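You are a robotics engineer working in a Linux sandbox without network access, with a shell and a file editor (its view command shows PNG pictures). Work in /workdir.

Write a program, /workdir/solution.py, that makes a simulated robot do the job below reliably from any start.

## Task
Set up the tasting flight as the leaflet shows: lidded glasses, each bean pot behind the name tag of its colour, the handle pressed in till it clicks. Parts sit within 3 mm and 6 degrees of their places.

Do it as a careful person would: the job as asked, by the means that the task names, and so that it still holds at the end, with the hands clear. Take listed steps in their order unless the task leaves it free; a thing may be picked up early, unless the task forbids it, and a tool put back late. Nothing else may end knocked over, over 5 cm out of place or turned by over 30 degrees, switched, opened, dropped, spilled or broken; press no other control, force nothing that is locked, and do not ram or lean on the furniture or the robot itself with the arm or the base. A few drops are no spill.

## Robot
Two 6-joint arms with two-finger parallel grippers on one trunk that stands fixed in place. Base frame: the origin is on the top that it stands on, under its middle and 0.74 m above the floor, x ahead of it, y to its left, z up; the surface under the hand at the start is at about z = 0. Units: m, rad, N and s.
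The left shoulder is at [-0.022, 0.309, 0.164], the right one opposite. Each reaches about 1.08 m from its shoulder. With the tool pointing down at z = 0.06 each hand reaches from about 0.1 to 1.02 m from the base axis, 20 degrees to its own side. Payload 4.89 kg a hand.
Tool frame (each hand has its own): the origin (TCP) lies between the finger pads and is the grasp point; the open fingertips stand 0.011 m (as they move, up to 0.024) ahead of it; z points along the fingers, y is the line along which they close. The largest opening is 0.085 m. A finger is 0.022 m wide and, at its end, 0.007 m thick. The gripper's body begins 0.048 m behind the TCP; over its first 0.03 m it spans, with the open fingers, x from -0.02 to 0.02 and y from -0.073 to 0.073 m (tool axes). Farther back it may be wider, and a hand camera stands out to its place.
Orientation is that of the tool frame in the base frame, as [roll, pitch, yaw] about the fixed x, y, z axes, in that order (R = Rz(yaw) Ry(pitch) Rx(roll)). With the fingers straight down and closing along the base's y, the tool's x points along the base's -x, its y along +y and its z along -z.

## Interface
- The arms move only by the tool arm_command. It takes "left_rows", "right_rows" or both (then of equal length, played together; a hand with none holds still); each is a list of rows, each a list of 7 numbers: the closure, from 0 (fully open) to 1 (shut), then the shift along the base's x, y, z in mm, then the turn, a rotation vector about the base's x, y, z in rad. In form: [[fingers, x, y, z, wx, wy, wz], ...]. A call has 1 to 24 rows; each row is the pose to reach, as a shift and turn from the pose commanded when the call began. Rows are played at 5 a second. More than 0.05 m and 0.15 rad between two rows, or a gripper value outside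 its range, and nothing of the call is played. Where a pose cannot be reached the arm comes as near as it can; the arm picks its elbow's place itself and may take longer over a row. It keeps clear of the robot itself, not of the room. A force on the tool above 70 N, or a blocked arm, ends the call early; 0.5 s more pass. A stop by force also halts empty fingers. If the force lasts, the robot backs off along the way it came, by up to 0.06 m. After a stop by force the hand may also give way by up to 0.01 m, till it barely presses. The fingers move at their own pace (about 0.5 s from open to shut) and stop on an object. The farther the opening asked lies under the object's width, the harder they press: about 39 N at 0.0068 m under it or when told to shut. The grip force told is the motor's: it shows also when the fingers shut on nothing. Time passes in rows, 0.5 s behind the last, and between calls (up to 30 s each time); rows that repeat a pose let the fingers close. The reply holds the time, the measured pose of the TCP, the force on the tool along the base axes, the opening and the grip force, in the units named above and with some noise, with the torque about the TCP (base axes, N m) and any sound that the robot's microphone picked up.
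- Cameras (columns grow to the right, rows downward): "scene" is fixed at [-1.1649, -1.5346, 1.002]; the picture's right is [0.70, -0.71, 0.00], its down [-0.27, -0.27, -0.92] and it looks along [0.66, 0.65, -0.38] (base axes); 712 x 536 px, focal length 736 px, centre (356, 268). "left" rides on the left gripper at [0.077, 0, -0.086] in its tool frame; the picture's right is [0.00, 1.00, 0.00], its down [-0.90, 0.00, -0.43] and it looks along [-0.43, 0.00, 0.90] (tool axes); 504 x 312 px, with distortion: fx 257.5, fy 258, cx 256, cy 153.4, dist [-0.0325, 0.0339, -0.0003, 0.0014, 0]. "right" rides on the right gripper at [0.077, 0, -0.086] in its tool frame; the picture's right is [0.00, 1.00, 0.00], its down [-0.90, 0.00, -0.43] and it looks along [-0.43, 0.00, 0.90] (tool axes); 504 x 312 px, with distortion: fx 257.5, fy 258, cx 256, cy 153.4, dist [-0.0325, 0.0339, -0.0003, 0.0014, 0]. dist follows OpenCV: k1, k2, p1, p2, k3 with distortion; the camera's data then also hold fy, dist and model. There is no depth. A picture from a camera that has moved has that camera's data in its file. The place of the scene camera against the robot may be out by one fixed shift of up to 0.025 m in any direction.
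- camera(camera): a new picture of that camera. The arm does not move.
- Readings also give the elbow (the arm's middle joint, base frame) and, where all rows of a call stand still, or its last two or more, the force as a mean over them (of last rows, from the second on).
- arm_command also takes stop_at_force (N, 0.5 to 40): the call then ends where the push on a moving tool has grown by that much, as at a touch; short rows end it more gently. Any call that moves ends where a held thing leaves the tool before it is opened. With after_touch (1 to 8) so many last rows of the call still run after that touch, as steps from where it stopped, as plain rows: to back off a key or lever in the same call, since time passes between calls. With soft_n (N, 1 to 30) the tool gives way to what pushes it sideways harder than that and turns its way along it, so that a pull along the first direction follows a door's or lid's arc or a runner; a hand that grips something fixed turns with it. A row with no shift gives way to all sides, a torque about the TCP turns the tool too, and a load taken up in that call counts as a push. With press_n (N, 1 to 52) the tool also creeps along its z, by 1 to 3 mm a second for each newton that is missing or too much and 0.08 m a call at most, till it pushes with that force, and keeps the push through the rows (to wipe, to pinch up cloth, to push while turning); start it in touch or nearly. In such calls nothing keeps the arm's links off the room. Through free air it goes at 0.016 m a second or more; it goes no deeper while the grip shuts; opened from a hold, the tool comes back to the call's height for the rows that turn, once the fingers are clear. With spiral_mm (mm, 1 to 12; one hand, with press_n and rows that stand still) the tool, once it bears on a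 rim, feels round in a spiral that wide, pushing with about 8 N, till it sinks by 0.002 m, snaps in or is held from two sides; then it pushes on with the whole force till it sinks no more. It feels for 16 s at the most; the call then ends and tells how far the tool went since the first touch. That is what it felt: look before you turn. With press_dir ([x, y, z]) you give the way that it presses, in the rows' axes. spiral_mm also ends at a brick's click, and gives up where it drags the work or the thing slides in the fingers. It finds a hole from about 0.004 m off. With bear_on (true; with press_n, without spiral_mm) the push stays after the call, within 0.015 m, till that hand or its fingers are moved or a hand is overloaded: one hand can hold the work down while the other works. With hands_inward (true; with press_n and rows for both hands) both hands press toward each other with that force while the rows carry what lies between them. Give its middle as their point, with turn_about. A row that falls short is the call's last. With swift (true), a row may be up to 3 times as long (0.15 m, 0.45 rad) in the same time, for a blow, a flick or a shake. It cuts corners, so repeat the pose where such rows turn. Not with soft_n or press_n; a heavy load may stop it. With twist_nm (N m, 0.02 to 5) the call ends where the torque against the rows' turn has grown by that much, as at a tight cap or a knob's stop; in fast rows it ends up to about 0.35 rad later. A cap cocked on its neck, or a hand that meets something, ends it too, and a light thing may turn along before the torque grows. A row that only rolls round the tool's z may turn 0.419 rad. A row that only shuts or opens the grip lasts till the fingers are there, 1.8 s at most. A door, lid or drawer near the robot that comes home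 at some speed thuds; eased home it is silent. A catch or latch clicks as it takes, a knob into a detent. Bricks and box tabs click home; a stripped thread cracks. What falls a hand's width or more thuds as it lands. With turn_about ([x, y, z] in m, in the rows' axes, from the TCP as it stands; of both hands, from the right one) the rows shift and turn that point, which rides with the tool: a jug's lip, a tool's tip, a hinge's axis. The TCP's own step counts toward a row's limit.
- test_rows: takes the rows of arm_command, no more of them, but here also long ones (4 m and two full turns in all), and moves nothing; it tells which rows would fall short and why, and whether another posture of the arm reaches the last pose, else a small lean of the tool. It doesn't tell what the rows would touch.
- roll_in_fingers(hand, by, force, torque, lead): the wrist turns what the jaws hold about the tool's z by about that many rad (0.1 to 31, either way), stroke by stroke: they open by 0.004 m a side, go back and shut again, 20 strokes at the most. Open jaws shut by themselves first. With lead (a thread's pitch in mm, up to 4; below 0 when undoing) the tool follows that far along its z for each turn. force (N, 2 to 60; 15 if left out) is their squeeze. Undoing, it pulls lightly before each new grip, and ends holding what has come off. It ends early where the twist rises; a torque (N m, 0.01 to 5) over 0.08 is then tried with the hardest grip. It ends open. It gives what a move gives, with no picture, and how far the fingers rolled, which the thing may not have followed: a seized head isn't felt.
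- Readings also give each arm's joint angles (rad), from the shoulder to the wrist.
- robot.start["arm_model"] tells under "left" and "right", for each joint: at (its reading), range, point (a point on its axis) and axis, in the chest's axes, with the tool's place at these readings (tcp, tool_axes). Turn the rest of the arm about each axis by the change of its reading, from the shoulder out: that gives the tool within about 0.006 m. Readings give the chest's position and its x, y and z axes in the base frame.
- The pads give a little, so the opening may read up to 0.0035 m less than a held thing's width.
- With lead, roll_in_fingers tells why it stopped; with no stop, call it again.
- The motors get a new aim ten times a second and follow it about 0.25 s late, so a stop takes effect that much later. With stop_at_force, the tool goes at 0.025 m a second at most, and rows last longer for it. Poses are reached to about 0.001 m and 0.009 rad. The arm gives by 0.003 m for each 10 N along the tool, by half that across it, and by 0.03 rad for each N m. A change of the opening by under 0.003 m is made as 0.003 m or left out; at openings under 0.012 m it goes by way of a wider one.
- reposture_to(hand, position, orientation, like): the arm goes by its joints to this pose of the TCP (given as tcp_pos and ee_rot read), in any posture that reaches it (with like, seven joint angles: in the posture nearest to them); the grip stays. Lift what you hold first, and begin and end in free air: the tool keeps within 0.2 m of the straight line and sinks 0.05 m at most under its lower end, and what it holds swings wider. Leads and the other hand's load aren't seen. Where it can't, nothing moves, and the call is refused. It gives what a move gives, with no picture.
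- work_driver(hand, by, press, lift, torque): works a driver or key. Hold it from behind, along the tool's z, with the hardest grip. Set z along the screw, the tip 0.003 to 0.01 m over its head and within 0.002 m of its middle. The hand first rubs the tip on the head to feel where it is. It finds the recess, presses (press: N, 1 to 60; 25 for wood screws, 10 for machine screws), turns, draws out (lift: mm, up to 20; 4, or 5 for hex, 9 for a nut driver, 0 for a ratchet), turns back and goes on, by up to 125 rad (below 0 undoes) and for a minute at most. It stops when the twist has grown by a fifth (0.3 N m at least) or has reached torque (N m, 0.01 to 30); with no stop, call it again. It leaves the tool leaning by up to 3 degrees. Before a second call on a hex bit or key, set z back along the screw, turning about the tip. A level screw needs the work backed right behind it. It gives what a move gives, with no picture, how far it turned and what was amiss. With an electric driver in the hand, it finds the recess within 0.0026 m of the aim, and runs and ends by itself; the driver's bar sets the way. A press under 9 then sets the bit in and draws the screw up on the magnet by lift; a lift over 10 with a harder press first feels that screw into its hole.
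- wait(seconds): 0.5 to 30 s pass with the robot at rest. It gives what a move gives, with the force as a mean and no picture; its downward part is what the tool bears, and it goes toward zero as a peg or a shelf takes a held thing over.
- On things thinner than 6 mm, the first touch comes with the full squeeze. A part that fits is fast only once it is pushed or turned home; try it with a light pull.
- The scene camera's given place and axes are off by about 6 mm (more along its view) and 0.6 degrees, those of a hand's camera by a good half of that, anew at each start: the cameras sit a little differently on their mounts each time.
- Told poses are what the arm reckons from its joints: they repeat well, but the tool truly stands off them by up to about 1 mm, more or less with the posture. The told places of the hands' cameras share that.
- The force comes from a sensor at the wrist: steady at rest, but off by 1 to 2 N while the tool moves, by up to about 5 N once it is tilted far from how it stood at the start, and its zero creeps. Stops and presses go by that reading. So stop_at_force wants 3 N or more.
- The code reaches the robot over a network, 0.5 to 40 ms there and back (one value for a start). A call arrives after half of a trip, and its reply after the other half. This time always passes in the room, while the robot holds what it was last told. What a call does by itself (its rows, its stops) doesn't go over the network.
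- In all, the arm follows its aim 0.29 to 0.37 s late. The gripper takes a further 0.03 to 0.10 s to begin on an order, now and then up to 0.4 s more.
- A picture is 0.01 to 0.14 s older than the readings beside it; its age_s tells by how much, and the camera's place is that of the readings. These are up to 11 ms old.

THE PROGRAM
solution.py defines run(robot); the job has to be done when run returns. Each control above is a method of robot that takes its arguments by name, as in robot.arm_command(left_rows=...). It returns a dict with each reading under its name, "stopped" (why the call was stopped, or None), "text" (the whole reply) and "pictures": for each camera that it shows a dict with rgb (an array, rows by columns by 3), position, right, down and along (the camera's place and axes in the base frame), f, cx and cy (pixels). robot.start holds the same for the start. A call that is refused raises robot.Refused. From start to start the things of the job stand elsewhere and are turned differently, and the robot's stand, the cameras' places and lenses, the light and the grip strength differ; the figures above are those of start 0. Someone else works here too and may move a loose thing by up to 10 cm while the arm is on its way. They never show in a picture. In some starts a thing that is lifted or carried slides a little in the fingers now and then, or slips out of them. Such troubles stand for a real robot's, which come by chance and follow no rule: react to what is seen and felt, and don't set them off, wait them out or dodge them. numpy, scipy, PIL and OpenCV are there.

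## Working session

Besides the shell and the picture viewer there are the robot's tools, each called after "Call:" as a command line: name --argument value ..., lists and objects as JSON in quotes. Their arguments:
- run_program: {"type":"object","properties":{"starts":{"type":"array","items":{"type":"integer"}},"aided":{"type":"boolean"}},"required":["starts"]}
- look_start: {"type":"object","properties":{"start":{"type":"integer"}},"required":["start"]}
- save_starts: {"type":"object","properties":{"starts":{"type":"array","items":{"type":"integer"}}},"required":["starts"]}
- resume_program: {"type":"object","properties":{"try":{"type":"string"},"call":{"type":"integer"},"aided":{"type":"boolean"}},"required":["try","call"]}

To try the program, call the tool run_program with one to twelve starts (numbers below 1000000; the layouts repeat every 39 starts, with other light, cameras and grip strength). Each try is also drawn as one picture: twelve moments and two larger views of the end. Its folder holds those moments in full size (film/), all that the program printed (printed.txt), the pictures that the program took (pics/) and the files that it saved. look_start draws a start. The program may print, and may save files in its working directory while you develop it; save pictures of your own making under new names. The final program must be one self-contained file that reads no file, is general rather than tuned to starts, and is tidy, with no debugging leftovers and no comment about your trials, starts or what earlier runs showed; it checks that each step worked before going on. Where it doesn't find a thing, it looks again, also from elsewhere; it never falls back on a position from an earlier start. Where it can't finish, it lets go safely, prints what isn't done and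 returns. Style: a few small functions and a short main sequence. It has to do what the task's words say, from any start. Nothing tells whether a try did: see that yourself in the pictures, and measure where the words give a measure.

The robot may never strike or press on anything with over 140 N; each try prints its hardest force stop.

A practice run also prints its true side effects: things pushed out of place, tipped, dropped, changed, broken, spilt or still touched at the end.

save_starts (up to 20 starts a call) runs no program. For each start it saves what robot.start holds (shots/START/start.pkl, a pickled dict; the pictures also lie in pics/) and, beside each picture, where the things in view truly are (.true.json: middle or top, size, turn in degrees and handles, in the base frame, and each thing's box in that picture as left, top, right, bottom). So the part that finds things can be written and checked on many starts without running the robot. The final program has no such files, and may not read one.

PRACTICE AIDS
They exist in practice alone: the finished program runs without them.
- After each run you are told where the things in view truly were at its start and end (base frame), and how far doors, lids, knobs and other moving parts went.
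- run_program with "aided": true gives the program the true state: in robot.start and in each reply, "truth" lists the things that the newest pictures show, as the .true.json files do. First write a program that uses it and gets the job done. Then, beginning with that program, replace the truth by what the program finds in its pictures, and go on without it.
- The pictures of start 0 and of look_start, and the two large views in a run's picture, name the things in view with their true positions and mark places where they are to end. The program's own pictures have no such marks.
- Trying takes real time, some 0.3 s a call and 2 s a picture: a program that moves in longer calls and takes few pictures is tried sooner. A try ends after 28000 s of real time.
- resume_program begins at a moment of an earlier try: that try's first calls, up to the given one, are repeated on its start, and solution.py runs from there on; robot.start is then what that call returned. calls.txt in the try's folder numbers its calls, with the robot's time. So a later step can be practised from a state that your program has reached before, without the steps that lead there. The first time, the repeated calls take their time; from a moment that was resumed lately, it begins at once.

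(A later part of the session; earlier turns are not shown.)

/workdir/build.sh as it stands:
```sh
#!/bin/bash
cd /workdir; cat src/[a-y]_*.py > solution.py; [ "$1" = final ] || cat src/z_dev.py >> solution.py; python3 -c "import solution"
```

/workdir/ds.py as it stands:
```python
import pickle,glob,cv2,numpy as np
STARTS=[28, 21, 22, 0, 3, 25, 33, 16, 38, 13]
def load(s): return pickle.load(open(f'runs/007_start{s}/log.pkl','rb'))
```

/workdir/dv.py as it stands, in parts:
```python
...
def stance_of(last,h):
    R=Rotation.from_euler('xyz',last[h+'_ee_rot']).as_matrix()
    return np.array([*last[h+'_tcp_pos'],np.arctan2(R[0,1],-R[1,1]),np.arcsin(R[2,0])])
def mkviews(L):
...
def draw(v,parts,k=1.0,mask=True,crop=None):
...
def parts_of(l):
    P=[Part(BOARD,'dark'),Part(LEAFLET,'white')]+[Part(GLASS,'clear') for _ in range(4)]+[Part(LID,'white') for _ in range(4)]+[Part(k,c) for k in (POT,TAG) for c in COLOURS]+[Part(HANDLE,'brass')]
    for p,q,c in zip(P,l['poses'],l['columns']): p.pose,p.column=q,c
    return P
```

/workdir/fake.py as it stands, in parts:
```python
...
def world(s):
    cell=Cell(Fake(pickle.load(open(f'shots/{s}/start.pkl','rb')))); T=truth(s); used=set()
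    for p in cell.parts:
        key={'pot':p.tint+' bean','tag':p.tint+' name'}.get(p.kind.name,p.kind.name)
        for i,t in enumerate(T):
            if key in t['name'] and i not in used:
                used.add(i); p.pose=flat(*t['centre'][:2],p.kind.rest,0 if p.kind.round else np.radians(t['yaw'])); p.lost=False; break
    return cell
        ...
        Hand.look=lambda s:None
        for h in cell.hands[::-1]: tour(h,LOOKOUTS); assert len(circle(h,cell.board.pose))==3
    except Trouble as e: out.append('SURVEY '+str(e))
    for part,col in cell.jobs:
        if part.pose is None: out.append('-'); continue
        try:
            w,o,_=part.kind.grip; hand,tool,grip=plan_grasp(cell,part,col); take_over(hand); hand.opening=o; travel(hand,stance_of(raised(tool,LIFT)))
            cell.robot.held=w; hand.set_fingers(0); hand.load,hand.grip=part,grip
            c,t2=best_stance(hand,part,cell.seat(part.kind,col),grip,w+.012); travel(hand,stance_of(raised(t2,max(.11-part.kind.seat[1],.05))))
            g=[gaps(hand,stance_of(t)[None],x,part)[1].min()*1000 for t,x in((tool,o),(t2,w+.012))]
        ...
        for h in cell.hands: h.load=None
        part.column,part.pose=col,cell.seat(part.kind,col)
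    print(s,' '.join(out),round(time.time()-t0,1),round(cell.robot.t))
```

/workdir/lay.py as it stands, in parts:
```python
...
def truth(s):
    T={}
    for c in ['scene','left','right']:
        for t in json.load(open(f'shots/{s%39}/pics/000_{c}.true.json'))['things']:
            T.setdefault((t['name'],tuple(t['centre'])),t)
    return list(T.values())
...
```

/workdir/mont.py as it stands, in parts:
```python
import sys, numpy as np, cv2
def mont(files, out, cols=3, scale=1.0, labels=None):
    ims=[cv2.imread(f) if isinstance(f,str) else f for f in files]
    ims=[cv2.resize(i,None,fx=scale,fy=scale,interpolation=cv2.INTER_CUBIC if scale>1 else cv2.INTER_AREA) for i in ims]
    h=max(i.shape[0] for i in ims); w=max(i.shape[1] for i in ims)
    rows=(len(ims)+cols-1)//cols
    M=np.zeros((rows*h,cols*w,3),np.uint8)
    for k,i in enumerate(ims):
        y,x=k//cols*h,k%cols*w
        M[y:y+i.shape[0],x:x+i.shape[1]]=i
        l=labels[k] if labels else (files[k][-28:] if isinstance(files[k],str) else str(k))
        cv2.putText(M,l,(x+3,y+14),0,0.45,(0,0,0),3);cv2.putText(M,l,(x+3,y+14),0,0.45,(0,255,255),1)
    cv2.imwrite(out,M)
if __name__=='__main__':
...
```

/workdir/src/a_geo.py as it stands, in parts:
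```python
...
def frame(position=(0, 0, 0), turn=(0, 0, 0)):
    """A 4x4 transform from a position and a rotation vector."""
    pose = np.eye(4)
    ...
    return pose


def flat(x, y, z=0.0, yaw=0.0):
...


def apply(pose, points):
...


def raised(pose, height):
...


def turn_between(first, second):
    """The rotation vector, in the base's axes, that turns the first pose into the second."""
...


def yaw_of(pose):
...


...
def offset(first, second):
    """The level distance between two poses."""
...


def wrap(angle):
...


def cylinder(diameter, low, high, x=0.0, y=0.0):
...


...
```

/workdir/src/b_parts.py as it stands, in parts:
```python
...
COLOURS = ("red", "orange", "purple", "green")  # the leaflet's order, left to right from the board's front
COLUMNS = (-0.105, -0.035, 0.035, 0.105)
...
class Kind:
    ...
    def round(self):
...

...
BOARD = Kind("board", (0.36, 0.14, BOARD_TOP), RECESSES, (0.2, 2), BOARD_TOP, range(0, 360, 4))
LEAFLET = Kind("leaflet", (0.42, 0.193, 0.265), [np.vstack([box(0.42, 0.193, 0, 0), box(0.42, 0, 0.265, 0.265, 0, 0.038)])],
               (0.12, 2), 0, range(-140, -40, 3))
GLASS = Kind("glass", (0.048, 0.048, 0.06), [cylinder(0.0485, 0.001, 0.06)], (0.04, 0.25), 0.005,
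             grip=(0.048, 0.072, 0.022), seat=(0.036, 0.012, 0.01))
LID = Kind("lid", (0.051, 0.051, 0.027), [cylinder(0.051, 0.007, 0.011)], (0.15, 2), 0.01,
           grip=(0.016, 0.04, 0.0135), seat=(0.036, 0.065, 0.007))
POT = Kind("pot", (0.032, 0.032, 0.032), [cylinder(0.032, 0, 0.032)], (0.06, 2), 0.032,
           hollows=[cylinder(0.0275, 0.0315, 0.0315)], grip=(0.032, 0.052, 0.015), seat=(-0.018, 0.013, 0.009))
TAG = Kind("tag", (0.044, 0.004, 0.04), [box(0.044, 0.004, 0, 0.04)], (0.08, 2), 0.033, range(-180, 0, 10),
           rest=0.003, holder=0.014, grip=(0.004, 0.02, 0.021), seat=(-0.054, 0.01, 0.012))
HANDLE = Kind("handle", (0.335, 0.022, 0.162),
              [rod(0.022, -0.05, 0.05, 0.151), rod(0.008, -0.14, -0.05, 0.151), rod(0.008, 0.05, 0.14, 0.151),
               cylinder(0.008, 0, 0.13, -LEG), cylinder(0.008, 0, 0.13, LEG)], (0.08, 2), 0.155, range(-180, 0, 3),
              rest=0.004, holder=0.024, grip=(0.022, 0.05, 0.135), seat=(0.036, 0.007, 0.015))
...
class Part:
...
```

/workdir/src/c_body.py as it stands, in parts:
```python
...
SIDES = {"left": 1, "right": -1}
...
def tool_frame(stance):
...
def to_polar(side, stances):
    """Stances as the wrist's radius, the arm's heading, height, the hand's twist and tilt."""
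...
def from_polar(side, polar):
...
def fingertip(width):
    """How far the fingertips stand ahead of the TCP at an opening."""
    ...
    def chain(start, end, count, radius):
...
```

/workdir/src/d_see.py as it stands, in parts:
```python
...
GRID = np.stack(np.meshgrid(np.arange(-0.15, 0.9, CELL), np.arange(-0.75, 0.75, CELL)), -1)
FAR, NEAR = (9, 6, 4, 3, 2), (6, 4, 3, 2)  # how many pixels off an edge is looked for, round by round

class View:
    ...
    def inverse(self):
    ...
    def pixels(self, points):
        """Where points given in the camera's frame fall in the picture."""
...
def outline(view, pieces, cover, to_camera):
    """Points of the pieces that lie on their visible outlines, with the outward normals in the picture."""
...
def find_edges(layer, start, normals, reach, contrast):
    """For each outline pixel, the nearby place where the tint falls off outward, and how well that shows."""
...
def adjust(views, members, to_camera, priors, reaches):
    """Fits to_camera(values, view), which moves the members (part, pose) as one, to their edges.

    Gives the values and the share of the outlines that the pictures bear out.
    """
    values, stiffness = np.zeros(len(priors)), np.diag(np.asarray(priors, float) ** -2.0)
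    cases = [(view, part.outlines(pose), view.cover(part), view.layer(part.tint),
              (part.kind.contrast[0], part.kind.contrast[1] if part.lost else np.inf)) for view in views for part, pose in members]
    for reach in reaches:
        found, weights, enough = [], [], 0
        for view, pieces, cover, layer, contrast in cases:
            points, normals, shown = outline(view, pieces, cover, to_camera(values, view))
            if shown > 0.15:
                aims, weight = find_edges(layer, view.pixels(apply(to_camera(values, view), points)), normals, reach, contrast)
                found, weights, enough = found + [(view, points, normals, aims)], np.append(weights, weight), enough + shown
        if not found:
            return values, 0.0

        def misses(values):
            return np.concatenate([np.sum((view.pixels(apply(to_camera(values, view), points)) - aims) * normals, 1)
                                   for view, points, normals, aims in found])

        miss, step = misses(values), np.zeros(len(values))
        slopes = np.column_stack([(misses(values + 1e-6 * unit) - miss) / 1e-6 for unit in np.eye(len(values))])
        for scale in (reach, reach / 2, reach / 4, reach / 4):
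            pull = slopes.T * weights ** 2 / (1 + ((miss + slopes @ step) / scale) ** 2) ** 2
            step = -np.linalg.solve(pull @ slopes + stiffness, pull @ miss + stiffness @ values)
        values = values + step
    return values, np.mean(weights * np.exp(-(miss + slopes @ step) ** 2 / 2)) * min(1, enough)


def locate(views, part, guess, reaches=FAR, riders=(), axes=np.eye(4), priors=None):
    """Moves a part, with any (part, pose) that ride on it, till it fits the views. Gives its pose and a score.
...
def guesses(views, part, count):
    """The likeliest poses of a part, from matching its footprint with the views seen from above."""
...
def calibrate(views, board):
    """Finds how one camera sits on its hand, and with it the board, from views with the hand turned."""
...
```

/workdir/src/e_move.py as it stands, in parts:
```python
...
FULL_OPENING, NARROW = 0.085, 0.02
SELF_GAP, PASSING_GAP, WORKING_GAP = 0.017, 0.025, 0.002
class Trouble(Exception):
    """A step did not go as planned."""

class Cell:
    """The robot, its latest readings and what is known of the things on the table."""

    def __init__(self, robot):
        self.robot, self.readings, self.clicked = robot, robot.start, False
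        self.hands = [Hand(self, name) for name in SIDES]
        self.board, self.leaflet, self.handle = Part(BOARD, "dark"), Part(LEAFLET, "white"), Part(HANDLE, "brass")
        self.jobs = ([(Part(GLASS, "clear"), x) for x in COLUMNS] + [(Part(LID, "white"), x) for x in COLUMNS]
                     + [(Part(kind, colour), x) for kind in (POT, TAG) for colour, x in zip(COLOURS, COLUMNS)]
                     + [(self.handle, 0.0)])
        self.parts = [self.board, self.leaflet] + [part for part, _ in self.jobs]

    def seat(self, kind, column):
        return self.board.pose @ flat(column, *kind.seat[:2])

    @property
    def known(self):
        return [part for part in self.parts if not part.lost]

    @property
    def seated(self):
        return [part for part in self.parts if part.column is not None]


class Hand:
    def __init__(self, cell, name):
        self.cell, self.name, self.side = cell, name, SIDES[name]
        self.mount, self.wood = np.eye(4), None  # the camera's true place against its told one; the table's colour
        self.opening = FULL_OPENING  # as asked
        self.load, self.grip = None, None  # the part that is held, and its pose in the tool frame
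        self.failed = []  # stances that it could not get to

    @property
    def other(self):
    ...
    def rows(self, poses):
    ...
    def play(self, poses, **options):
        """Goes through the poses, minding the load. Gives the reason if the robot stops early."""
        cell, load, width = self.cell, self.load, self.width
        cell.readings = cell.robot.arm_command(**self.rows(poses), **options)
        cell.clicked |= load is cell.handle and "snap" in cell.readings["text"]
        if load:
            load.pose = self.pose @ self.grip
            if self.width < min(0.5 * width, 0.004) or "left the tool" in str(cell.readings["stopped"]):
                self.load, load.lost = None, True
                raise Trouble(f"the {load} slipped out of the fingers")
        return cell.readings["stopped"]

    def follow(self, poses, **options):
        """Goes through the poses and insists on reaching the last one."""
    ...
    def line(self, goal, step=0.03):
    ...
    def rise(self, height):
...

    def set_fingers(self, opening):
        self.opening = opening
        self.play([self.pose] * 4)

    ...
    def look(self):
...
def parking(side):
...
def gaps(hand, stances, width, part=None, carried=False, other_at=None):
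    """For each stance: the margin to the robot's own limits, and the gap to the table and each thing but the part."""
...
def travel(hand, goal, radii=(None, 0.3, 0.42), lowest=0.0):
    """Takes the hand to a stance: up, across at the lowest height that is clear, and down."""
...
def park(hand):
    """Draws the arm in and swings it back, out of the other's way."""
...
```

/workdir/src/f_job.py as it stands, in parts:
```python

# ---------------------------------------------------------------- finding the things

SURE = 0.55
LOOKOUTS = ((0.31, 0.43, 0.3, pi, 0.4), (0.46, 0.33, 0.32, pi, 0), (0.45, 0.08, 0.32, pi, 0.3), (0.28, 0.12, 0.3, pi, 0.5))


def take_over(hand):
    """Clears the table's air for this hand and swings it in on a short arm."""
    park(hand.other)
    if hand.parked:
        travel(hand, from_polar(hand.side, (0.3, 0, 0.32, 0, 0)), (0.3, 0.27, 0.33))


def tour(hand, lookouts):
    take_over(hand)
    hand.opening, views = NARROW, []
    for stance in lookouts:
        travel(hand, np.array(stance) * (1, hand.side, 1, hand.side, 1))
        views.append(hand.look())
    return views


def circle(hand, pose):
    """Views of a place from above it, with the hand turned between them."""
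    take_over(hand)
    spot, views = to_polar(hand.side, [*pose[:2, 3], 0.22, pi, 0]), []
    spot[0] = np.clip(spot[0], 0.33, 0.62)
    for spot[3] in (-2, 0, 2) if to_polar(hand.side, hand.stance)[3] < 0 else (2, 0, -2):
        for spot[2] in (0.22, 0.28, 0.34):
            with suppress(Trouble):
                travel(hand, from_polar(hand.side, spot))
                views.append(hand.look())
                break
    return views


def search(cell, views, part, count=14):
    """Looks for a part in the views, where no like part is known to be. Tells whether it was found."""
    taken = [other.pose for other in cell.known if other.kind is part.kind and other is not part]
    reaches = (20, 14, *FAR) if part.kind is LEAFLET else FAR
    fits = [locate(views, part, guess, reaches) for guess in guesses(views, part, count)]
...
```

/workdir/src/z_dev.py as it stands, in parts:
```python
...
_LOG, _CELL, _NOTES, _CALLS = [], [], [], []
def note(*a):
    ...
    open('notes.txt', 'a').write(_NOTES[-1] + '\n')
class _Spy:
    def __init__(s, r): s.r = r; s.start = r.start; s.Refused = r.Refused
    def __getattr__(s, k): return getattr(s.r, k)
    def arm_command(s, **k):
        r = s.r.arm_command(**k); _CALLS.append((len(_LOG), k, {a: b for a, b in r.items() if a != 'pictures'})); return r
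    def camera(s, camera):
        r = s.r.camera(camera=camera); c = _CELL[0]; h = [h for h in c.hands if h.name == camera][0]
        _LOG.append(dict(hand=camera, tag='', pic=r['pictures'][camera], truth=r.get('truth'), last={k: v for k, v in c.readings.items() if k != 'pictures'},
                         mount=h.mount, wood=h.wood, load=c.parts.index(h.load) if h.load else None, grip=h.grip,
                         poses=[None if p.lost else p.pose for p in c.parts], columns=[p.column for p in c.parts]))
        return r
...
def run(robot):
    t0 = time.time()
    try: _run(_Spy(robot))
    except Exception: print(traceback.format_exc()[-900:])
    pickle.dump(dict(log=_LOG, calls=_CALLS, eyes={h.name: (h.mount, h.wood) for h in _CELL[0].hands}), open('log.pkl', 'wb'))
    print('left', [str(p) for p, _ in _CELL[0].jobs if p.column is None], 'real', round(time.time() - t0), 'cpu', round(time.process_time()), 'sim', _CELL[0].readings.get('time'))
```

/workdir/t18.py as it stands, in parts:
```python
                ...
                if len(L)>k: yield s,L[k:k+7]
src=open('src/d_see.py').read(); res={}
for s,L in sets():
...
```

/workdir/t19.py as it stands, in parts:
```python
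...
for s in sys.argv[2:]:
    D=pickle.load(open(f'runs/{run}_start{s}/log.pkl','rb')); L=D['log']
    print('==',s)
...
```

```bash
cd /workdir && python3 - <<'E'
def sub(path,a,b):
    s=open(path).read(); assert s.count(a)==1,(path,a); open(path,'w').write(s.replace(a,b))
M='src/e_move.py'
s=open(M).read(); i=s.index('class Cell:'); j=s.index('class Hand:')
open(M,'w').write(s[:i]+'''class Cell:
    """The robot, its latest readings and what is known of the things on the table."""

    def __init__(self, robot):
        self.robot, self.readings = robot, robot.start
        self.hands = [Hand(self, name) for name in SIDES]
        self.board, self.leaflet = Part(BOARD, "dark"), Part(LEAFLET, "white")
        self.kit = ([Part(GLASS, "clear", x) for x in COLUMNS] + [Part(LID, "white", x) for x in COLUMNS]
                    + [Part(kind, colour, x) for kind in (POT, TAG) for colour, x in zip(COLOURS, COLUMNS)]
                    + [Part(HANDLE, "brass")])

    @property
    def known(self):
        return [part for part in (self.board, self.leaflet, *self.kit) if not part.lost]

    @property
    def seated(self):
        return [part for part in self.kit if part.seated]

    @property
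    def holder(self):
        return next((hand for hand in self.hands if hand.load), None)


'''+s[j:])
sub(M,'''        self.load, self.grip = None, None  # the part that is held, and its pose in the tool frame
''','''        self.load, self.grip, self.source = None, None, None  # the held part, its pose in the tool frame and before
''')
sub(M,'''        cell.readings = cell.robot.arm_command(**self.rows(poses), **options)
        cell.clicked |= load is cell.handle and "snap" in cell.readings["text"]
''','''        try:
            cell.readings = cell.robot.arm_command(**self.rows(poses), **options)
        except cell.robot.Refused as refusal:
            raise Trouble(f"a move of the {self.name} hand was refused: {refusal}")
''')
sub(M,'''    def set_fingers(self, opening):''','''    def feel_down(self, goal):
        """Goes over a pose and straight down till something bears the tool. Gives how far above the pose that is."""
        top = (self.pose - goal)[2, 3]
        poses = [raised(goal, height) for height in (top, top, *np.arange(top, -0.012, -0.002))]
        if not any(self.play(poses[first:first + 24], stop_at_force=5) for first in range(0, len(poses), 24)):
            raise Trouble(f"the {self.name} hand met nothing on its way down")
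        return (self.pose - goal)[2, 3]

    def set_fingers(self, opening):''')
open('src/f_job.py','w').write('''

# ---------------------------------------------------------------- finding the things

SURE, LIKELY = 0.55, 0.35  # the scores that it takes to find a thing, and to believe that it is still there
LOOKOUTS = ((0.31, 0.43, 0.3, pi, 0.4), (0.46, 0.33, 0.32, pi, 0), (0.45, 0.08, 0.32, pi, 0.3), (0.28, 0.12, 0.3, pi, 0.5))


def best_of(fits):
    return max(fits, key=lambda fit: fit[1], default=(None, 0.0))


def take_over(hand):
    """Clears the table's air for this hand and swings it in on a short arm."""
    park(hand.other)
    if hand.parked:
        travel(hand, from_polar(hand.side, (0.3, 0, 0.32, 0, 0)), (0.3, 0.27, 0.33))


def tour(hand):
    """Views of the hand's half of the table."""
    take_over(hand)
    hand.opening, views = 0 if hand.load else NARROW, []
    for stance in LOOKOUTS:
        with suppress(Trouble):
            travel(hand, np.array(stance) * (1, hand.side, 1, hand.side, 1))
            views.append(hand.look())
    return views


def circle(hand, pose):
    """Views of a place from above it, with the hand turned between them."""
    take_over(hand)
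    hand.opening, views = 0 if hand.load else NARROW, []
    spot = to_polar(hand.side, [*pose[:2, 3], 0.22, pi, 0])
    spot[0] = np.clip(spot[0], 0.33, 0.62)
    for spot[3] in (-2, 0, 2) if to_polar(hand.side, hand.stance)[3] < 0 else (2, 0, -2):
        for spot[2] in (0.22, 0.28, 0.34):
            with suppress(Trouble):
                travel(hand, from_polar(hand.side, spot))
                views.append(hand.look())
                break
    return views


def search(cell, views, part):
    """Looks for a part in the views, where no like part is known to be. Tells whether it was found."""
    taken = [other.pose for other in cell.known if other.kind is part.kind and other is not part]
    starts = guesses(views, part, 14) + [part.pose] * (part.pose is not None and part.pose[2, 3] < 0.07)
    fits = [locate(views, part, guess, (20, 14, *FAR) if part.kind is LEAFLET else FAR) for guess in starts]
    pose, score = best_of(fit for fit in fits if all(offset(fit[0], other) > 0.025 for other in taken))
    note("search", part, score, pose if pose is None else pose[:3, 3])
    if score > SURE:
        part.pose, part.lost = pose, False
    return not part.lost


def see_board(cell, views):
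    """Takes the board's pose from its recesses and the parts that sit in them. Tells whether it was found."""
    board = cell.board

    def fit(guess, reaches):
        return locate(views, board, guess, reaches, [(part, part.seat(guess)) for part in cell.seated])

    pose, score = best_of(fit(board.pose, reaches) for reaches in (NEAR, (14, *FAR)))
    note("board", score, (pose - board.pose)[:2, 3] * 1000, wrap(yaw_of(pose) - yaw_of(board.pose)))
    if score < SURE and len(views) > 1:
        pose, score = best_of(fit(guess, (14, *FAR)) for guess in guesses(views, board, 8))
        note("BOARD AGAIN", score)
    board.lost = score < SURE
    if not board.lost:
        board.pose = pose
        for part in cell.seated:
            part.pose = part.seat(pose)
    return not board.lost


def find(cell, part):
    """Looks for a lost thing with either hand: about its last place, then over the whole table."""
    hands = sorted(cell.hands, key=lambda hand: hand.parked)
    nearby = (circle(hand, part.pose) for hand in hands if part.pose is not None)
    for views in itertools.chain(nearby, map(tour, hands)):
        if views and (see_board(cell, views) if part is cell.board else search(cell, views, part)):
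            return
    raise Trouble(f"the {part} is nowhere to be seen")


def learn_camera(hand):
    """Looks over the table with one hand and fits its camera's mount to the board. Gives the views."""
    board = hand.cell.board
    for _ in range(3):
        hand.mount, views = np.eye(4), tour(hand)
        if not views:
            continue
        hand.wood = np.median(np.vstack([view.rgb[view.free > 0.99] for view in views]), 0)
        board.pose, _ = best_of(locate(views, board, guess) for guess in guesses(views, board, 6))
        board.lost = board.pose is None
        if not board.lost:
            views += circle(hand, board.pose)
            score = calibrate(views, board)
            note("calibrated", score)
            if score > 0.7:
                return views
    raise Trouble("the board was not seen clearly")


def survey(cell):
    """Looks over the table with both hands and finds the things on it."""
    for hand in cell.hands:
        hand.rise(max(0, 0.32 - hand.stance[2]))
    views = [view for hand in cell.hands[::-1] for view in learn_camera(hand)]
    for part in (cell.leaflet, *cell.kit):
        if not search(cell, views, part):
            note("NOT FOUND", part)
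    if cell.leaflet.lost:
        with suppress(Trouble):
            find(cell, cell.leaflet)


# ---------------------------------------------------------------- picking

LIFT, TILTS = 0.08, (0, 0.15, -0.15, 0.3, -0.3, 0.45, -0.45, 0.6, -0.6, 0.75, -0.75)


def grips(kind):
    """The poses in the tool frame at which a thing can be held."""
    width, _, tips = kind.grip
    for tilt, yaw in itertools.product(TILTS, (0, pi) if kind is TAG else (0,)):
        pinch = tool_frame([0, 0, tips + 0.008 * np.cos(tilt) + 0.011 * abs(np.sin(tilt)), yaw, tilt])
        yield inv(pinch @ frame((0, 0, 0.008 - fingertip(width))))


def best_stance(hand, part, pose, grip, width):
    """The roomiest way to stand with a part at this pose and to rise from there. Gives its cost and the tool's pose."""
    turns = np.arange(0, 2 * pi, pi / 12 if part.kind.round else 2 * pi if part.kind is TAG else pi)
    tools = [pose @ flat(0, 0, 0, turn) @ inv(grip) for turn in turns]
    stances = np.array([stance_of(raised(tool, height)) for tool in tools for height in (0, 0.025, 0.05, 0.075, 0.1)])
    margin, room = gaps(hand, stances, width, part, other_at=parking(-hand.side))
    margin, room = margin.reshape(len(tools), -1).min(1), room.reshape(len(tools), 5, -1).min(1)
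    radius, _, _, twist, _ = to_polar(hand.side, stances[::5]).T
    cost = (np.exp(-room / 0.006).sum(1) + 0.6 * np.exp(-margin / 0.01) + np.abs(stances[::5, 4])
            + 2 * np.maximum(radius - 0.62, 0) + 0.04 * np.abs(twist) + 0.02 * np.abs(twist - to_polar(hand.side, hand.stance)[3]))
    for failed in hand.failed:
        cost += 2 * (np.abs(wrap(stances[::5] - failed)) < (0.02, 0.02, 1, 0.3, 0.2)).all(1)
    cost[(margin < 0) | (room.min(1) < WORKING_GAP)] = np.inf
    return cost.min(), tools[cost.argmin()]


def plan_grasp(cell, part):
    """The hand, the tool's pose and the grip for taking a part so that it can also be put on its seat."""
    width, opening, _ = part.kind.grip
    least, plan = np.inf, None
    for grip, hand in itertools.product(grips(part.kind), cell.hands):
        if abs(stance_of(inv(grip))[4]) + 0.25 * hand.parked < least:
            cost, tool = best_stance(hand, part, part.pose, grip, opening)
            if cost < least:
                cost += best_stance(hand, part, part.seat(cell.board.pose), grip, width + 0.012)[0] + 0.25 * hand.parked
                least, plan = (cost, (hand, tool, grip)) if cost < least else (least, plan)
    if not plan:
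        raise Trouble(f"there is no room to take the {part}")
    return plan


def confirm(hand, part):
    """Looks whether a part is still where it is thought to be. Gives its pose."""
    view = hand.look()
    pose, score = locate([view], part, part.pose)
    note("confirm", part, score, (pose - part.pose)[:2, 3] * 1000, wrap(yaw_of(pose) - yaw_of(part.pose)), hand.stance)
    if score < LIKELY or offset(pose, part.pose) > 0.004:
        part.lost = True
        raise Trouble(f"the {part} is not where it was")
    return pose


def see_load(hand, view):
    """Takes from a view how the load lies between the fingers; it may have slid down in them."""
    part = hand.load

    def fit(slide, play):
        pose, score = locate([view], part, raised(part.pose, -slide), NEAR, axes=flat(0, 0, 0, hand.stance[3]),
                             priors=(0.0007, 0.001, play, 0, 0, 0))
        return pose, score - 3 * abs((pose - part.pose)[2, 3])

    pose, score = fit(0, 0)
    slid, merit = best_of(fit(slide, 0.003) for slide in np.arange(0, 0.04, 0.004) if part.kind.round)
    note("load", score, (pose - part.pose)[:3, 3] * 1000, merit, slid if slid is None else (slid - part.pose)[:3, 3] * 1000)
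    if merit > score + 0.02 and (part.pose - slid)[2, 3] > 0.0025:
        pose, score = slid, merit
        note("SLID", part, (part.pose - slid)[2, 3] * 1000)
    if score > SURE and part.kind is not HANDLE:
        part.pose, hand.grip = pose, inv(hand.pose) @ pose


def pick(cell, part):
    """Takes a part and lifts it. Gives the hand that holds it."""
    width, opening, _ = part.kind.grip
    hand, tool, grip = plan_grasp(cell, part)
    take_over(hand)
    hand.opening = opening
    travel(hand, stance_of(raised(tool, LIFT)))
    before, part.pose = part.pose, confirm(hand, part)
    tool = (flat(*(part.pose - before)[:2, 3]) if part.kind.round else part.pose @ inv(before)) @ tool
    hand.follow(hand.line(raised(tool, 0.002), 0.01), stop_at_force=6)
    confirm(hand, part)
    hand.follow(hand.line(tool))
    hand.set_fingers(0)
    note("shut", hand.width, (hand.pose - tool)[:3, 3] * 1000, turn_between(tool, hand.pose))
    if abs(hand.width - width) > 0.003:
        hand.set_fingers(opening)
        part.lost = True
        raise Trouble(f"the fingers missed the {part}")
    hand.load, hand.grip = part, frame(apply(inv(hand.pose), tool[:3, 3]) * (1, 0, 1)) @ grip
    hand.source = hand.pose @ hand.grip
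    hand.rise(LIFT)
    see_load(hand, hand.look())
    return hand


# ---------------------------------------------------------------- placing

DOWN = [0, 0, -1]
HOME = 0.0014  # a load that comes to bear higher than this above its seat has caught on something


def line_up(hand):
    """Carries the load to just above its seat. Gives the tool's pose for when it is in."""
    cell, part = hand.cell, hand.load
    _, floor, depth = part.kind.seat
    cost, tool = best_stance(hand, part, part.seat(cell.board.pose), hand.grip, hand.width + 0.012)
    if cost == np.inf:
        raise Trouble(f"there is no room to set the {part} in")
    turn = flat(0, 0, 0, yaw_of(inv(part.seat(cell.board.pose)) @ tool @ hand.grip))
    travel(hand, stance_of(raised(tool, max(0.11 - floor, 0.05))))
    for close in (False, True):
        if close:
            hand.follow(hand.line(raised(tool, depth + 0.009), 0.01), stop_at_force=6)
        view = hand.look()
        see_load(hand, view)
        found = see_board(cell, [view])
        before, tool = tool, part.seat(cell.board.pose) @ turn @ inv(hand.grip)
        if not found or offset(tool, before) > 0.008:
            raise Trouble(f"the {part} is not over its seat")
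    return tool


def set_in(hand, tool):
    """Lowers the load by feel, and feels round for the opening where it catches. Gives how high it stays."""
    height = hand.feel_down(tool)
    note("down", (hand.pose - tool)[:3, 3] * 1000, turn_between(tool, hand.pose), stance_of(tool))
    if height > HOME:
        stopped = hand.play([hand.pose] * 3, press_n=8, spiral_mm=4, press_dir=DOWN)
        note("spiral", str(stopped)[30:70], (hand.pose - tool)[:3, 3] * 1000, hand.cell.readings[f"{hand.name}_ft_force"])
    if hand.load.kind is HANDLE:
        sway(hand, tool)
    return (hand.pose - tool)[2, 3]


def sway(hand, tool):
    """Sways the handle sideways under a light push, till its second leg has found its hole too."""
    start = hand.pose
    for shift in (0.0015, -0.0015, 0.003, -0.003, 0.0045, -0.0045):
        if (hand.pose - tool)[2, 3] > HOME:
            goal = raised(start @ flat(0, shift), (hand.pose - start)[2, 3])
            hand.play(hand.line(goal, 0.0007), press_n=8, press_dir=DOWN)
            r = hand.cell.readings
            note("sway", shift, (hand.pose - tool)[:3, 3] * 1000, turn_between(tool, hand.pose), r[f"{hand.name}_ft_force"], r[f"{hand.name}_wrist_torque"])


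def let_go(hand):
    hand.load = None
    hand.set_fingers(hand.width + 0.012)
    hand.rise(LIFT)


def put_back(hand):
    """Sets the load down where it was taken from."""
    part, tool = hand.load, hand.source @ inv(hand.grip)
    travel(hand, stance_of(raised(tool, LIFT)))
    set_in(hand, tool)
    part.lost = True
    let_go(hand)


def press_home(hand, handle):
    """Presses on the handle's grip with nearly shut fingers, till it clicks."""
    top = tool_frame([*apply(handle.pose, (0, 0, HANDLE.size[2] + fingertip(0))), hand.stance[3], 0])
    hand.set_fingers(0)
    hand.follow(hand.line(raised(top, 0.02), 0.01), stop_at_force=6)
    height, clicked = hand.feel_down(top), False
    note("top", (hand.pose - top)[:3, 3] * 1000)
    for _ in range(2):
        if height < 0.004 and not clicked:
            hand.play([hand.pose] * 12, press_n=50, press_dir=DOWN)
            r = hand.cell.readings
            note("PRESSED", r.get("heard"), (hand.pose - top)[:3, 3] * 1000, r[f"{hand.name}_ft_force"])
            clicked = any(sound in str(hand.cell.readings.get("heard")) for sound in ("snap", "click"))
    hand.rise(LIFT)
    return clicked


def sits(views, part):
    """Whether the views show a part on its seat."""
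    pose, score = locate(views, part, part.pose)
    note("check", part, score, (pose - part.pose)[:2, 3] * 1000)
    return score > LIKELY and offset(pose, part.pose) < 0.0018


def inspect(hand, parts):
    """Looks at the board from three sides. Parts that don't sit on their seats count as lost. Gives these."""
    cell = hand.cell
    views = circle(hand, np.mean([part.pose for part in parts], 0))
    if not see_board(cell, views):
        find(cell, cell.board)
        return inspect(hand, parts)
    amiss = [part for part in parts if not sits(views, part)]
    for part in amiss:
        part.seated, part.lost = False, True
    return amiss


def place(hand):
    """Sets the held part on its seat, lets go and makes sure that it sits there."""
    cell, part = hand.cell, hand.load
    if set_in(hand, line_up(hand)) > part.kind.seat[2] - 0.0035:
        raise Trouble(f"the {part} did not go in")
    part.pose = part.seat(cell.board.pose)
    let_go(hand)
    part.seated, view = True, hand.look()
    found = see_board(cell, [view])
    if part.kind is HANDLE:
        part.seated = False
        part.seated = press_home(hand, part)
    elif not (found and sits([view], part)):
        note("DOUBT", part)
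        inspect(hand, [part])
    if not part.seated:
        raise Trouble(f"the {part} does not sit right")


# ---------------------------------------------------------------- the job

TRIES = 6


def bring(cell, part):
    """Puts one part on its seat, trying again after a hitch; after every second one with a new grasp."""
    for attempt in range(TRIES):
        try:
            for thing in (cell.board, part):
                if thing.lost:
                    find(cell, thing)
            return place(cell.holder or pick(cell, part))
        except Trouble as trouble:
            note("TROUBLE", part, trouble)
            if cell.holder and attempt % 2:
                put_back(cell.holder)
    raise Trouble(f"the {part} could not be put in place")


def set_up(cell, parts):
    """Brings the parts in their order, till a look over the board finds them all on their seats."""
    for _ in range(3):
        for part in parts:
            if not part.seated:
                bring(cell, part)
        hand = min(cell.hands, key=lambda hand: hand.parked)
        if not inspect(hand, [part for part in parts if part.kind in (LID, POT, TAG)]):
            return
        note("AUDIT", [str(part) for part in parts if not part.seated])
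    raise Trouble("the parts don't stay on their seats")


def withdraw(cell):
    """Sets down what is still held and takes the hands away."""
    for hand in sorted(cell.hands, key=lambda hand: hand.parked):
        with suppress(Trouble):
            if hand.load:
                put_back(hand)
        with suppress(Trouble):
            park(hand)


def run(robot):
    cell = Cell(robot)
    try:
        survey(cell)
        set_up(cell, cell.kit[:-1])
        set_up(cell, cell.kit)
        print("The tasting flight is set up.")
    except Trouble as trouble:
        print(f"Stopped: {trouble}. Not in place:", ", ".join(str(part) for part in cell.kit if not part.seated))
    withdraw(cell)
''')
Z='src/z_dev.py'
sub(Z,'c.parts.index(h.load)','_parts(c).index(h.load)')
sub(Z,"for p in c.parts], columns=[p.column for p in c.parts]","for p in _parts(c)], columns=[p.column if p.seated else None for p in _parts(c)]")
sub(Z,"[str(p) for p, _ in _CELL[0].jobs if p.column is None]","len(_CELL[0].kit) - len(_CELL[0].seated)")
sub(Z,"class _Spy:","def _parts(c): return [c.board, c.leaflet, *c.kit]\nclass _Spy:")
sub('dv.py',"    for p,q,c in zip(P,l['poses'],l['columns']): p.pose,p.column=q,c\n","    for p,q,c,x in zip(P,l['poses'],l['columns'],[0,0,*COLUMNS*4,0]): p.pose,p.lost,p.seated,p.column=q,q is None,c is not None,x\n")
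F='fake.py'
sub(F,'for p in cell.parts:','for p in (cell.board,cell.leaflet,*cell.kit):')
sub(F,'tour(h,LOOKOUTS);','assert len(tour(h))==4;')
sub(F,'for part,col in cell.jobs:','for part in cell.kit:')
sub(F,'plan_grasp(cell,part,col)','plan_grasp(cell,part)')
sub(F,'best_stance(hand,part,cell.seat(part.kind,col),','best_stance(hand,part,part.seat(cell.board.pose),')
sub(F,'part.column,part.pose=col,cell.seat(part.kind,col)','part.seated,part.pose=True,part.seat(cell.board.pose)')
E
./build.sh && python3 fake.py 0 5 9 12
```

```text
0 l r r-0.15 r r r l l l l-0.15 r l r(14,4) r(23,4) r(23,4) - - 12.2 262
5 r l+0.30 l l l l l l l l-0.15 l-0.15 l r(14,4) r(22,4) r(23,4) - - 11.7 245
9 l-0.15 l+0.15 l l l l l l l l+0.15 r+0.15 r+0.15 r(14,4) r(23,4) r(23,4) - - 11.6 223
12 l-0.15 r-0.15 r r-0.15 r r r l r - r-0.15 - r(14,4) r r(14,4) r r 12.6 260
```

```bash
cd /workdir && python3 - <<'E'
def sub(path,a,b):
    s=open(path).read(); assert s.count(a)==1,(path,a); open(path,'w').write(s.replace(a,b))
J='src/f_job.py'
sub(J,'''        find(cell, cell.board)
        return inspect(hand, parts)
''','''        find(cell, cell.board)
''')
sub(J,'''guesses(views, part, 14) + [part.pose] * (part.pose is not None and part.pose[2, 3] < 0.07)''','''guesses(views, part, 14) + ([part.seat(cell.board.pose)] if part.kind.seat else [])''')
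sub(J,'''            return place(cell.holder or pick(cell, part))
''','''            if not part.seated:
                place(cell.holder or pick(cell, part))
            return
''')
sub(J,'''    hand.rise(LIFT)
    return clicked''','''    hand.rise(0.01)
    note("AFTER", hand.feel_down(top))
    hand.rise(LIFT)
    return clicked''')
E
./build.sh; cat > t26.py <<'E'
from dv import *
import sys
def note(*a): pass
for f in ('src/f_job.py',): exec(open(f).read())
class C: pass
for run,s in [('010',s) for s in (2,4,6,7,8,10,11)]+[('008',s) for s in (0,13,16,28)]:
    D=pickle.load(open(f'runs/{run}_start{s}/log.pkl','rb')); L=D['log'][:14]
    for l in L: l['tag']=''
    V,eyes=mkviews(L); T=truth(s)
    for l in L:
        for t in l.get('truth') or []:
            if not any(t['name']==u['name'] and norm(np.subtract(t['centre'],u['centre']))<.01 for u in T): T.append(t)
    cell=Cell(C) if (setattr(C,'start',{}) or 1) else 0; b=cell.board; out=[]
    for k in (0,7):
        own=V[k:k+4]; b.lost=True; b.pose,sc=best_of(locate(own,b,g) for g in guesses(own,b,6)); b.lost=False
        c=calibrate(V[k:k+7],b); t=T[0] if 'board' in T[0]['name'] else [t for t in T if 'board' in t['name']][0]
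        out.append(f"{sc:.2f}/{c:.2f} {((b.pose[:2,3]-t['centre'][:2])*1000).round(1)}")
    sc={}
    def note(*a): sc[a[1]]=a[2]
    res=[]
    for p in (cell.leaflet,*cell.kit):
        ok=search(cell,V,p); key={'pot':p.tint+' bean','tag':p.tint+' name'}.get(p.kind.name,p.kind.name)
        e=min([norm(p.pose[:2,3]-t['centre'][:2])*1000 for t in T if key in t['name']] or [-1]) if ok else 99
        res.append(f"{p.kind.name[0]}{sc[p]*100:.0f}"+(f"({e:.0f})" if e>2.2 else ''))
    print(run,s,*out,*res,flush=True)
E
time python3 t26.py
```

```text
010 2 0.84/0.95 [-1.3 -0.3] 0.73/0.96 [0.8 0.2] l54(99) g82 g78 g76 g68 l89 l81 l80 l69 p68 p64 p65 p59 t69 t79 t80 t82 h62
010 4 0.93/0.96 [-0.3 -0.8] 0.90/0.97 [-0.  -0.3] l87 g87 g84 g83 g75 l94 l91 l91 l90 p67 p62 p59(2) p60 t67 t85 t84 t87 h68
010 6 0.84/0.97 [0.1 0. ] 0.67/0.97 [ 0.1 -0.2] l75 g84 g84 g84 g79 l95 l94 l90 l84 p75 p64 p66 p62 t58 t82 t90 t91 h75
010 7 0.74/0.97 [ 0.2 -0.1] 0.90/0.97 [-0.2  0. ] l58 g84 g81 g80 g74 l92 l89 l85 l82 p69 p67 p64 p62 t59 t79 t87 t88 h69
010 8 0.85/0.97 [ 1.2 -1.4] 0.83/0.96 [1.6 0.2] l59 g82 g80 g80 g32(99) l97 l96 l92 l82 p65(3) p63 p62 p52(99) t72 t83 t76 t80 h70
010 10 0.50/0.97 [ 0.3 -0.5] 0.92/0.96 [ 1.2 -0.6] l73 g86 g84 g82 g79 l94 l90 l89 l86 p73 p66 p64 p63 t72 t85 t86 t87 h73
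010 11 0.86/0.97 [-1.  -0.6] 0.94/0.97 [-0.5  0.1] l79 g80 g79 g73 g69 l95 l90 l90 l89 p70 p66 p68 p67 t79 t83 t92 t85 h73
008 0 0.71/0.97 [-0.   0.3] 0.64/0.96 [0.1 0.4] l75 g75 g73 g70 g32(99) l96 l93 l88 l88 p68 p66 p71 p55 t81 t74 t90 t85 h72
008 13 0.61/0.97 [0.4 0.2] 0.63/0.97 [0.3 0.8] l73 g87(131) g83 g81 g36(99) l96 l95 l92 l92 p73 p67 p63 p44(99) t76 t76 t93 t66 h70
008 16 0.92/0.97 [-0.2 -0.5] 0.72/0.97 [ 0.1 -0.5] l79 g84 g68 g66 g58 l97 l96 l94 l93 p68 p66 p62 p60 t80 t82 t89 t88 h73
008 28 0.54/0.97 [0.4 0. ] 0.84/0.97 [ 1.1 -0.5] l73 g85 g84 g82 g75 l96 l96 l93 l78 p71 p60 p52(99) p53(99) t78 t85 t88 t83 h70
real	4m38.471s
user	4m20.395s
sys	0m8.310s
```

```bash
cd /workdir && grep -H "not found" runs/0{08,10}_*/notes.txt; cat > t27.py <<'E'
from dv import *
import sys
def note(*a): pass
class C: start={}
S=[]
for run,s in [('010',s) for s in (2,4,6,7,8,10,11)]+[('008',s) for s in (0,13,16,28)]:
    D=pickle.load(open(f'runs/{run}_start{s}/log.pkl','rb')); L=D['log'][:14]
    for l in L: l['tag']=''
    V,eyes=mkviews(L); T=truth(s)
    for l in L:
        for t in l.get('truth') or []:
            if not any(t['name']==u['name'] and norm(np.subtract(t['centre'],u['centre']))<.01 for u in T): T.append(t)
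    b=Part(BOARD,'dark')
    for k in (0,7):
        own=V[k:k+4]; b.pose,sc=best_of(locate(own,b,g) for g in guesses(own,b,3)); calibrate(V[k:k+7],b)
    S.append((run,s,L,{h:(e.mount,e.wood) for h,e in eyes.items()},T,b.pose))
pickle.dump(S,open('surveys.pkl','wb'))
E
python3 t27.py; cat >> dv.py <<'E'
def surveys():
    for run,s,L,E,T,b in pickle.load(open('surveys.pkl','rb')):
        V,eyes=mkviews(L)
        for h,e in eyes.items(): e.mount,e.wood=E[h]
        yield s,V,T,b
def note(*a): pass
E
cat > t28.py <<'E'
from dv import *
R={}
for s,V,T,b in surveys():
    for c in COLOURS:
        p=Part(POT,c); tr=[t['centre'][:2] for t in T if c+' bean' in t['name']]
        if not tr: continue
        POT.hollows=[cylinder(.0265,.0315,.0315)]; G=guesses(V,p,4)
        for h in (.025,.0265,.027,.0275,None):
            POT.hollows=[cylinder(h,.0315,.0315)] if h else []
            F=[locate(V,p,g) for g in G]; e=[norm(f[0][:2,3]-tr[0]) for f in F]
            good=[(f[1],d*1000) for f,d in zip(F,e) if d<.008]; bad=[f[1] for f,d in zip(F,e) if d>=.008]
            R.setdefault(h,[]).append([*max(good or [(0,9)]),max(bad or [0])])
for h,r in R.items():
    r=np.array(r); print(h,'true',np.sort(r[:,0])[:5].round(2),r[:,0].mean().round(2),'err',r[:,1].mean().round(2),r[:,1].max().round(1),'false',np.sort(r[:,2])[-4:].round(2))
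E
time python3 t28.py
```

```text
runs/010_start2/notes.txt:[75 p14] not found leaflet
runs/010_start8/notes.txt:[75 p14] not found glass
runs/010_start8/notes.txt:[75 p14] not found green pot
0.025 true [0.49 0.59 0.6  0.61 0.61] 0.7 err 0.83 2.0 false [0.29 0.31 0.38 0.64]
0.0265 true [0.46 0.56 0.56 0.57 0.6 ] 0.68 err 0.93 2.5 false [0.3  0.36 0.5  0.61]
0.027 true [0.45 0.54 0.55 0.55 0.57] 0.66 err 1.01 2.7 false [0.28 0.34 0.35 0.6 ]
0.0275 true [0.44 0.52 0.52 0.53 0.55] 0.64 err 1.12 2.8 false [0.27 0.29 0.34 0.56]
None true [0.43 0.51 0.52 0.52 0.52] 0.66 err 1.54 3.7 false [0.34 0.37 0.42 0.76]grep: runs/008_*/notes.txt: No such file or directory

real	1m5.129s
user	1m2.332s
sys	0m1.551s
```

```bash
cd /workdir && cp src/d_see.py old/d_see_noswell.py && python3 - <<'E'
def sub(path,a,b):
    s=open(path).read(); assert s.count(a)==1,(path,a); open(path,'w').write(s.replace(a,b))
D='src/d_see.py'
sub(D,'''    Gives the values and the share of the outlines that the pictures bear out.
    """
    values, stiffness = np.zeros(len(priors)), np.diag(np.asarray(priors, float) ** -2.0)
''','''    Gives the values and the share of the outlines that the pictures bear out. One more value is fitted along
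    with them: by how many pixels blur and shade make the edges look drawn in.
    """
    values, stiffness = np.zeros(len(priors) + 1), np.diag(np.append(priors, SWELL) ** -2.0)
''')
sub(D,"outline(view, pieces, cover, to_camera(values, view))","outline(view, pieces, cover, to_camera(values[:-1], view))")
sub(D,"aims, weight = find_edges(layer, view.pixels(apply(to_camera(values, view), points)), normals, reach, contrast)","start = view.pixels(apply(to_camera(values[:-1], view), points)) - values[-1] * normals\n                aims, weight = find_edges(layer, start, normals, reach, contrast)")
sub(D,"return values, 0.0","return values[:-1], 0.0")
sub(D,'''np.sum((view.pixels(apply(to_camera(values, view), points)) - aims) * normals, 1)
                                   for view, points, normals, aims in found])''','''np.sum((view.pixels(apply(to_camera(values[:-1], view), points)) - aims) * normals, 1)
                                   for view, points, normals, aims in found]) - values[-1]''')
sub(D,"    return values, np.mean(","    global LAST; LAST=values[-1]\n    return values[:-1], np.mean(")
sub(D,"FAR, NEAR =","SWELL = 0.1\nFAR, NEAR =")
E
cat > t28.py <<'E'
from dv import *
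R={}
for s,V,T,b in surveys():
    for kind,tints in ((POT,COLOURS),(TAG,COLOURS),(GLASS,['clear']),(LID,['white']),(HANDLE,['brass']),(LEAFLET,['white'])):
      for c in tints:
        p=Part(kind,c); key={'pot':c+' bean','tag':c+' name'}.get(kind.name,kind.name); tr=np.array([t['centre'][:2] for t in T if key in t['name']])
        if not len(tr): continue
        G=guesses(V,p,3+len(tr)*2-2)
        for SWELL in (1e-4,.1,.5):
            F=[];B=[]
            for g in G: F.append(locate(V,p,g,(20,14,*FAR) if kind is LEAFLET else FAR)); B.append(LAST)
            E=np.array([norm(f[0][:2,3]-tr,axis=1) for f in F]); lim=.03 if kind is LEAFLET else .008
            r=R.setdefault((kind.name,SWELL),([],[]))
            for e in E.T: r[0].append(max([(f[1],d*1000,x) for f,d,x in zip(F,e,B) if d<lim] or [(0,0,0)]))
            r[1].append(max([f[1] for f,e in zip(F,E) if e.min()>=lim] or [0]))
for h,(r,bad) in R.items():
    r=np.array(r); print(h,'true',np.sort(r[:,0])[:5].round(2),r[:,0].mean().round(2),'err',r[:,1].mean().round(2),r[:,1].max().round(1),'swell',r[:,2].mean().round(2),'false',np.sort(bad)[-4:].round(2))
E
time python3 t28.py
```

```text
Traceback (most recent call last):
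  File "/workdir/t28.py", line 11, in <module>
    for g in G: F.append(locate(V,p,g,(20,14,*FAR) if kind is LEAFLET else FAR)); B.append(LAST)
                                                                                           ^^^^
NameError: name 'LAST' is not defined. Did you mean: 'MAST'?

real	0m1.632s
user	0m1.210s
sys	0m0.302s
```

```bash
cd /workdir && sed -i 's/^R={}/R={};LAST=0/' t28.py && time python3 t28.py
```

```text
('pot', 0.0001) true [0.44 0.55 0.56 0.58 0.59] 0.66 err 0.94 2.5 swell 0.0 false [0.19 0.23 0.26 0.57]
('pot', 0.1) true [0.44 0.55 0.56 0.58 0.59] 0.66 err 0.94 2.5 swell 0.0 false [0.19 0.23 0.26 0.57]
('pot', 0.5) true [0.44 0.55 0.56 0.58 0.59] 0.66 err 0.94 2.5 swell 0.0 false [0.19 0.23 0.26 0.57]
('tag', 0.0001) true [0.57 0.59 0.67 0.69 0.71] 0.81 err 0.82 2.1 swell 0.0 false [0.44 0.47 0.49 0.69]
('tag', 0.1) true [0.57 0.59 0.67 0.69 0.71] 0.81 err 0.82 2.1 swell 0.0 false [0.44 0.47 0.49 0.69]
('tag', 0.5) true [0.57 0.59 0.67 0.69 0.71] 0.81 err 0.82 2.1 swell 0.0 false [0.44 0.47 0.49 0.69]
('glass', 0.0001) true [0. 0. 0. 0. 0.] 0.68 err 0.59 1.6 swell 0.0 false [0.35 0.37 0.43 0.86]
('glass', 0.1) true [0. 0. 0. 0. 0.] 0.68 err 0.59 1.6 swell 0.0 false [0.35 0.37 0.43 0.86]
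('glass', 0.5) true [0. 0. 0. 0. 0.] 0.68 err 0.59 1.6 swell 0.0 false [0.35 0.37 0.43 0.86]
('lid', 0.0001) true [0.7  0.78 0.8  0.81 0.81] 0.9 err 0.65 1.9 swell 0.0 false [0.39 0.45 0.46 0.48]
('lid', 0.1) true [0.7  0.78 0.8  0.81 0.81] 0.9 err 0.65 1.9 swell 0.0 false [0.39 0.45 0.46 0.48]
('lid', 0.5) true [0.7  0.78 0.8  0.81 0.81] 0.9 err 0.65 1.9 swell 0.0 false [0.39 0.45 0.46 0.48]
('handle', 0.0001) true [0.74 0.77] 0.76 err 0.69 0.8 swell 0.0 false [0.1  0.11]
('handle', 0.1) true [0.74 0.77] 0.76 err 0.69 0.8 swell 0.0 false [0.1  0.11]
('handle', 0.5) true [0.74 0.77] 0.76 err 0.69 0.8 swell 0.0 false [0.1  0.11]
real	1m50.188s
user	1m43.149s
sys	0m2.936s
```

```bash
cd /workdir && sed -i 's/^R={};LAST=0/import dv;R={};dv.LAST=0/; s/            F=\[\];B=\[\]/            F=[];B=[];dv.SWELL=SWELL/; s/B.append(LAST)/B.append(dv.LAST)/; s/G=guesses(V,p,3+len(tr)\*2-2)/G=guesses(V,p,3+len(tr)*3-3)/; s/(1e-4,.1,.5)/(1e-4,.3)/; s/if key in t\[.name.\]/if key in t["name"].replace("instruction card","leaflet")/' t28.py && time python3 t28.py; python3 -c "
from lay import *; print({t['name'] for t in truth(3)})"
```

```text
('pot', 0.0001) true [0.44 0.52 0.52 0.53 0.55] 0.64 err 1.12 2.8 swell -0.0 false [0.22 0.26 0.27 0.56]
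('pot', 0.3) true [0.52 0.59 0.62 0.63 0.63] 0.71 err 0.86 2.1 swell -0.36 false [0.27 0.27 0.34 0.6 ]
('tag', 0.0001) true [0.58 0.59 0.66 0.67 0.69] 0.8 err 0.83 1.9 swell -0.0 false [0.44 0.46 0.55 0.67]
('tag', 0.3) true [0.62 0.69 0.7  0.75 0.77] 0.85 err 0.76 1.8 swell -0.31 false [0.43 0.46 0.5  0.56]
('glass', 0.0001) true [0.   0.   0.   0.58 0.66] 0.73 err 0.66 1.6 swell -0.0 false [0.4  0.41 0.43 0.87]
('glass', 0.3) true [0.   0.   0.   0.6  0.68] 0.73 err 0.65 1.7 swell -0.04 false [0.4  0.42 0.44 0.87]
('lid', 0.0001) true [0.69 0.78 0.8  0.81 0.82] 0.9 err 0.65 1.9 swell 0.0 false [0.45 0.45 0.47 0.48]
('lid', 0.3) true [0.69 0.78 0.8  0.81 0.81] 0.9 err 0.65 1.9 swell 0.01 false [0.45 0.46 0.46 0.49]
('handle', 0.0001) true [0.7  0.73] 0.71 err 0.66 0.8 swell 0.0 false [0.1  0.11]
('handle', 0.3) true [0.74 0.77] 0.76 err 0.71 0.8 swell 0.41 false [0.11 0.12]
{'purple name tag', 'flight board', 'orange bean pot', 'tasting glass', 'red name tag', 'red bean pot', 'orange name tag', 'purple bean pot', 'aroma lid', 'green bean pot'}
real	1m32.186s
user	1m26.688s
sys	0m3.036s
```

```bash
cd /workdir && sed -i 's/^SWELL = 0.1/SWELL = 0.3/' src/d_see.py && cat > t29.py <<'E'
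from dv import *
ims=[]
for s,V,T,b in surveys():
    if s not in (8,0,13): continue
    for kind,c,key in ((GLASS,'clear','glass'),(POT,'green','green bean')):
        p=Part(kind,c); G=guesses(V,p,14)
        for t in T:
            if key not in t['name']: continue
            q=flat(*t['centre'][:2]); pose,sc=locate(V,p,q); d=[offset(g,q) for g in G]
            print(s,key,t['centre'],round(sc,2),np.argmin(d),round(min(d)*1000,1))
            if min(d)>.008 or sc<.6:
                p.pose=q
                for v in V:
                    u=v.pixels(apply(v.inverse(),np.array(t['centre'])))
                    if 0<u[0]<504 and 0<u[1]<312: ims.append(draw(v,[p],2,True,(np.array(t['centre']),90)))
mont(ims,'v/a.png',8,1)
E
python3 t29.py
```

```text
8 glass [0.299, 0.297, 0.03] 0.8 7 1.1
8 glass [0.28, 0.42, 0.03] 0.75 8 74.9
8 glass [0.396, 0.283, 0.03] 0.8 4 1.6
8 glass [0.348, 0.387, 0.03] 0.82 8 0.7
8 green bean [0.277, -0.264, 0.016] 0.66 0 1.1
0 glass [0.051, 0.136, 0.03] 0.73 6 1.8
0 glass [0.118, 0.209, 0.03] 0.68 11 78.6
0 glass [0.123, 0.287, 0.03] 0.71 11 0.7
0 glass [0.239, 0.232, 0.03] 0.77 3 1.1
0 green bean [0.132, -0.251, 0.016] 0.76 0 1.1
13 glass [0.155, 0.133, 0.03] 0.84 6 0.5
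13 glass [0.238, 0.274, 0.03] 0.82 2 1.1
13 green bean [0.203, -0.478, 0.016] 0.51 1 0.7
```

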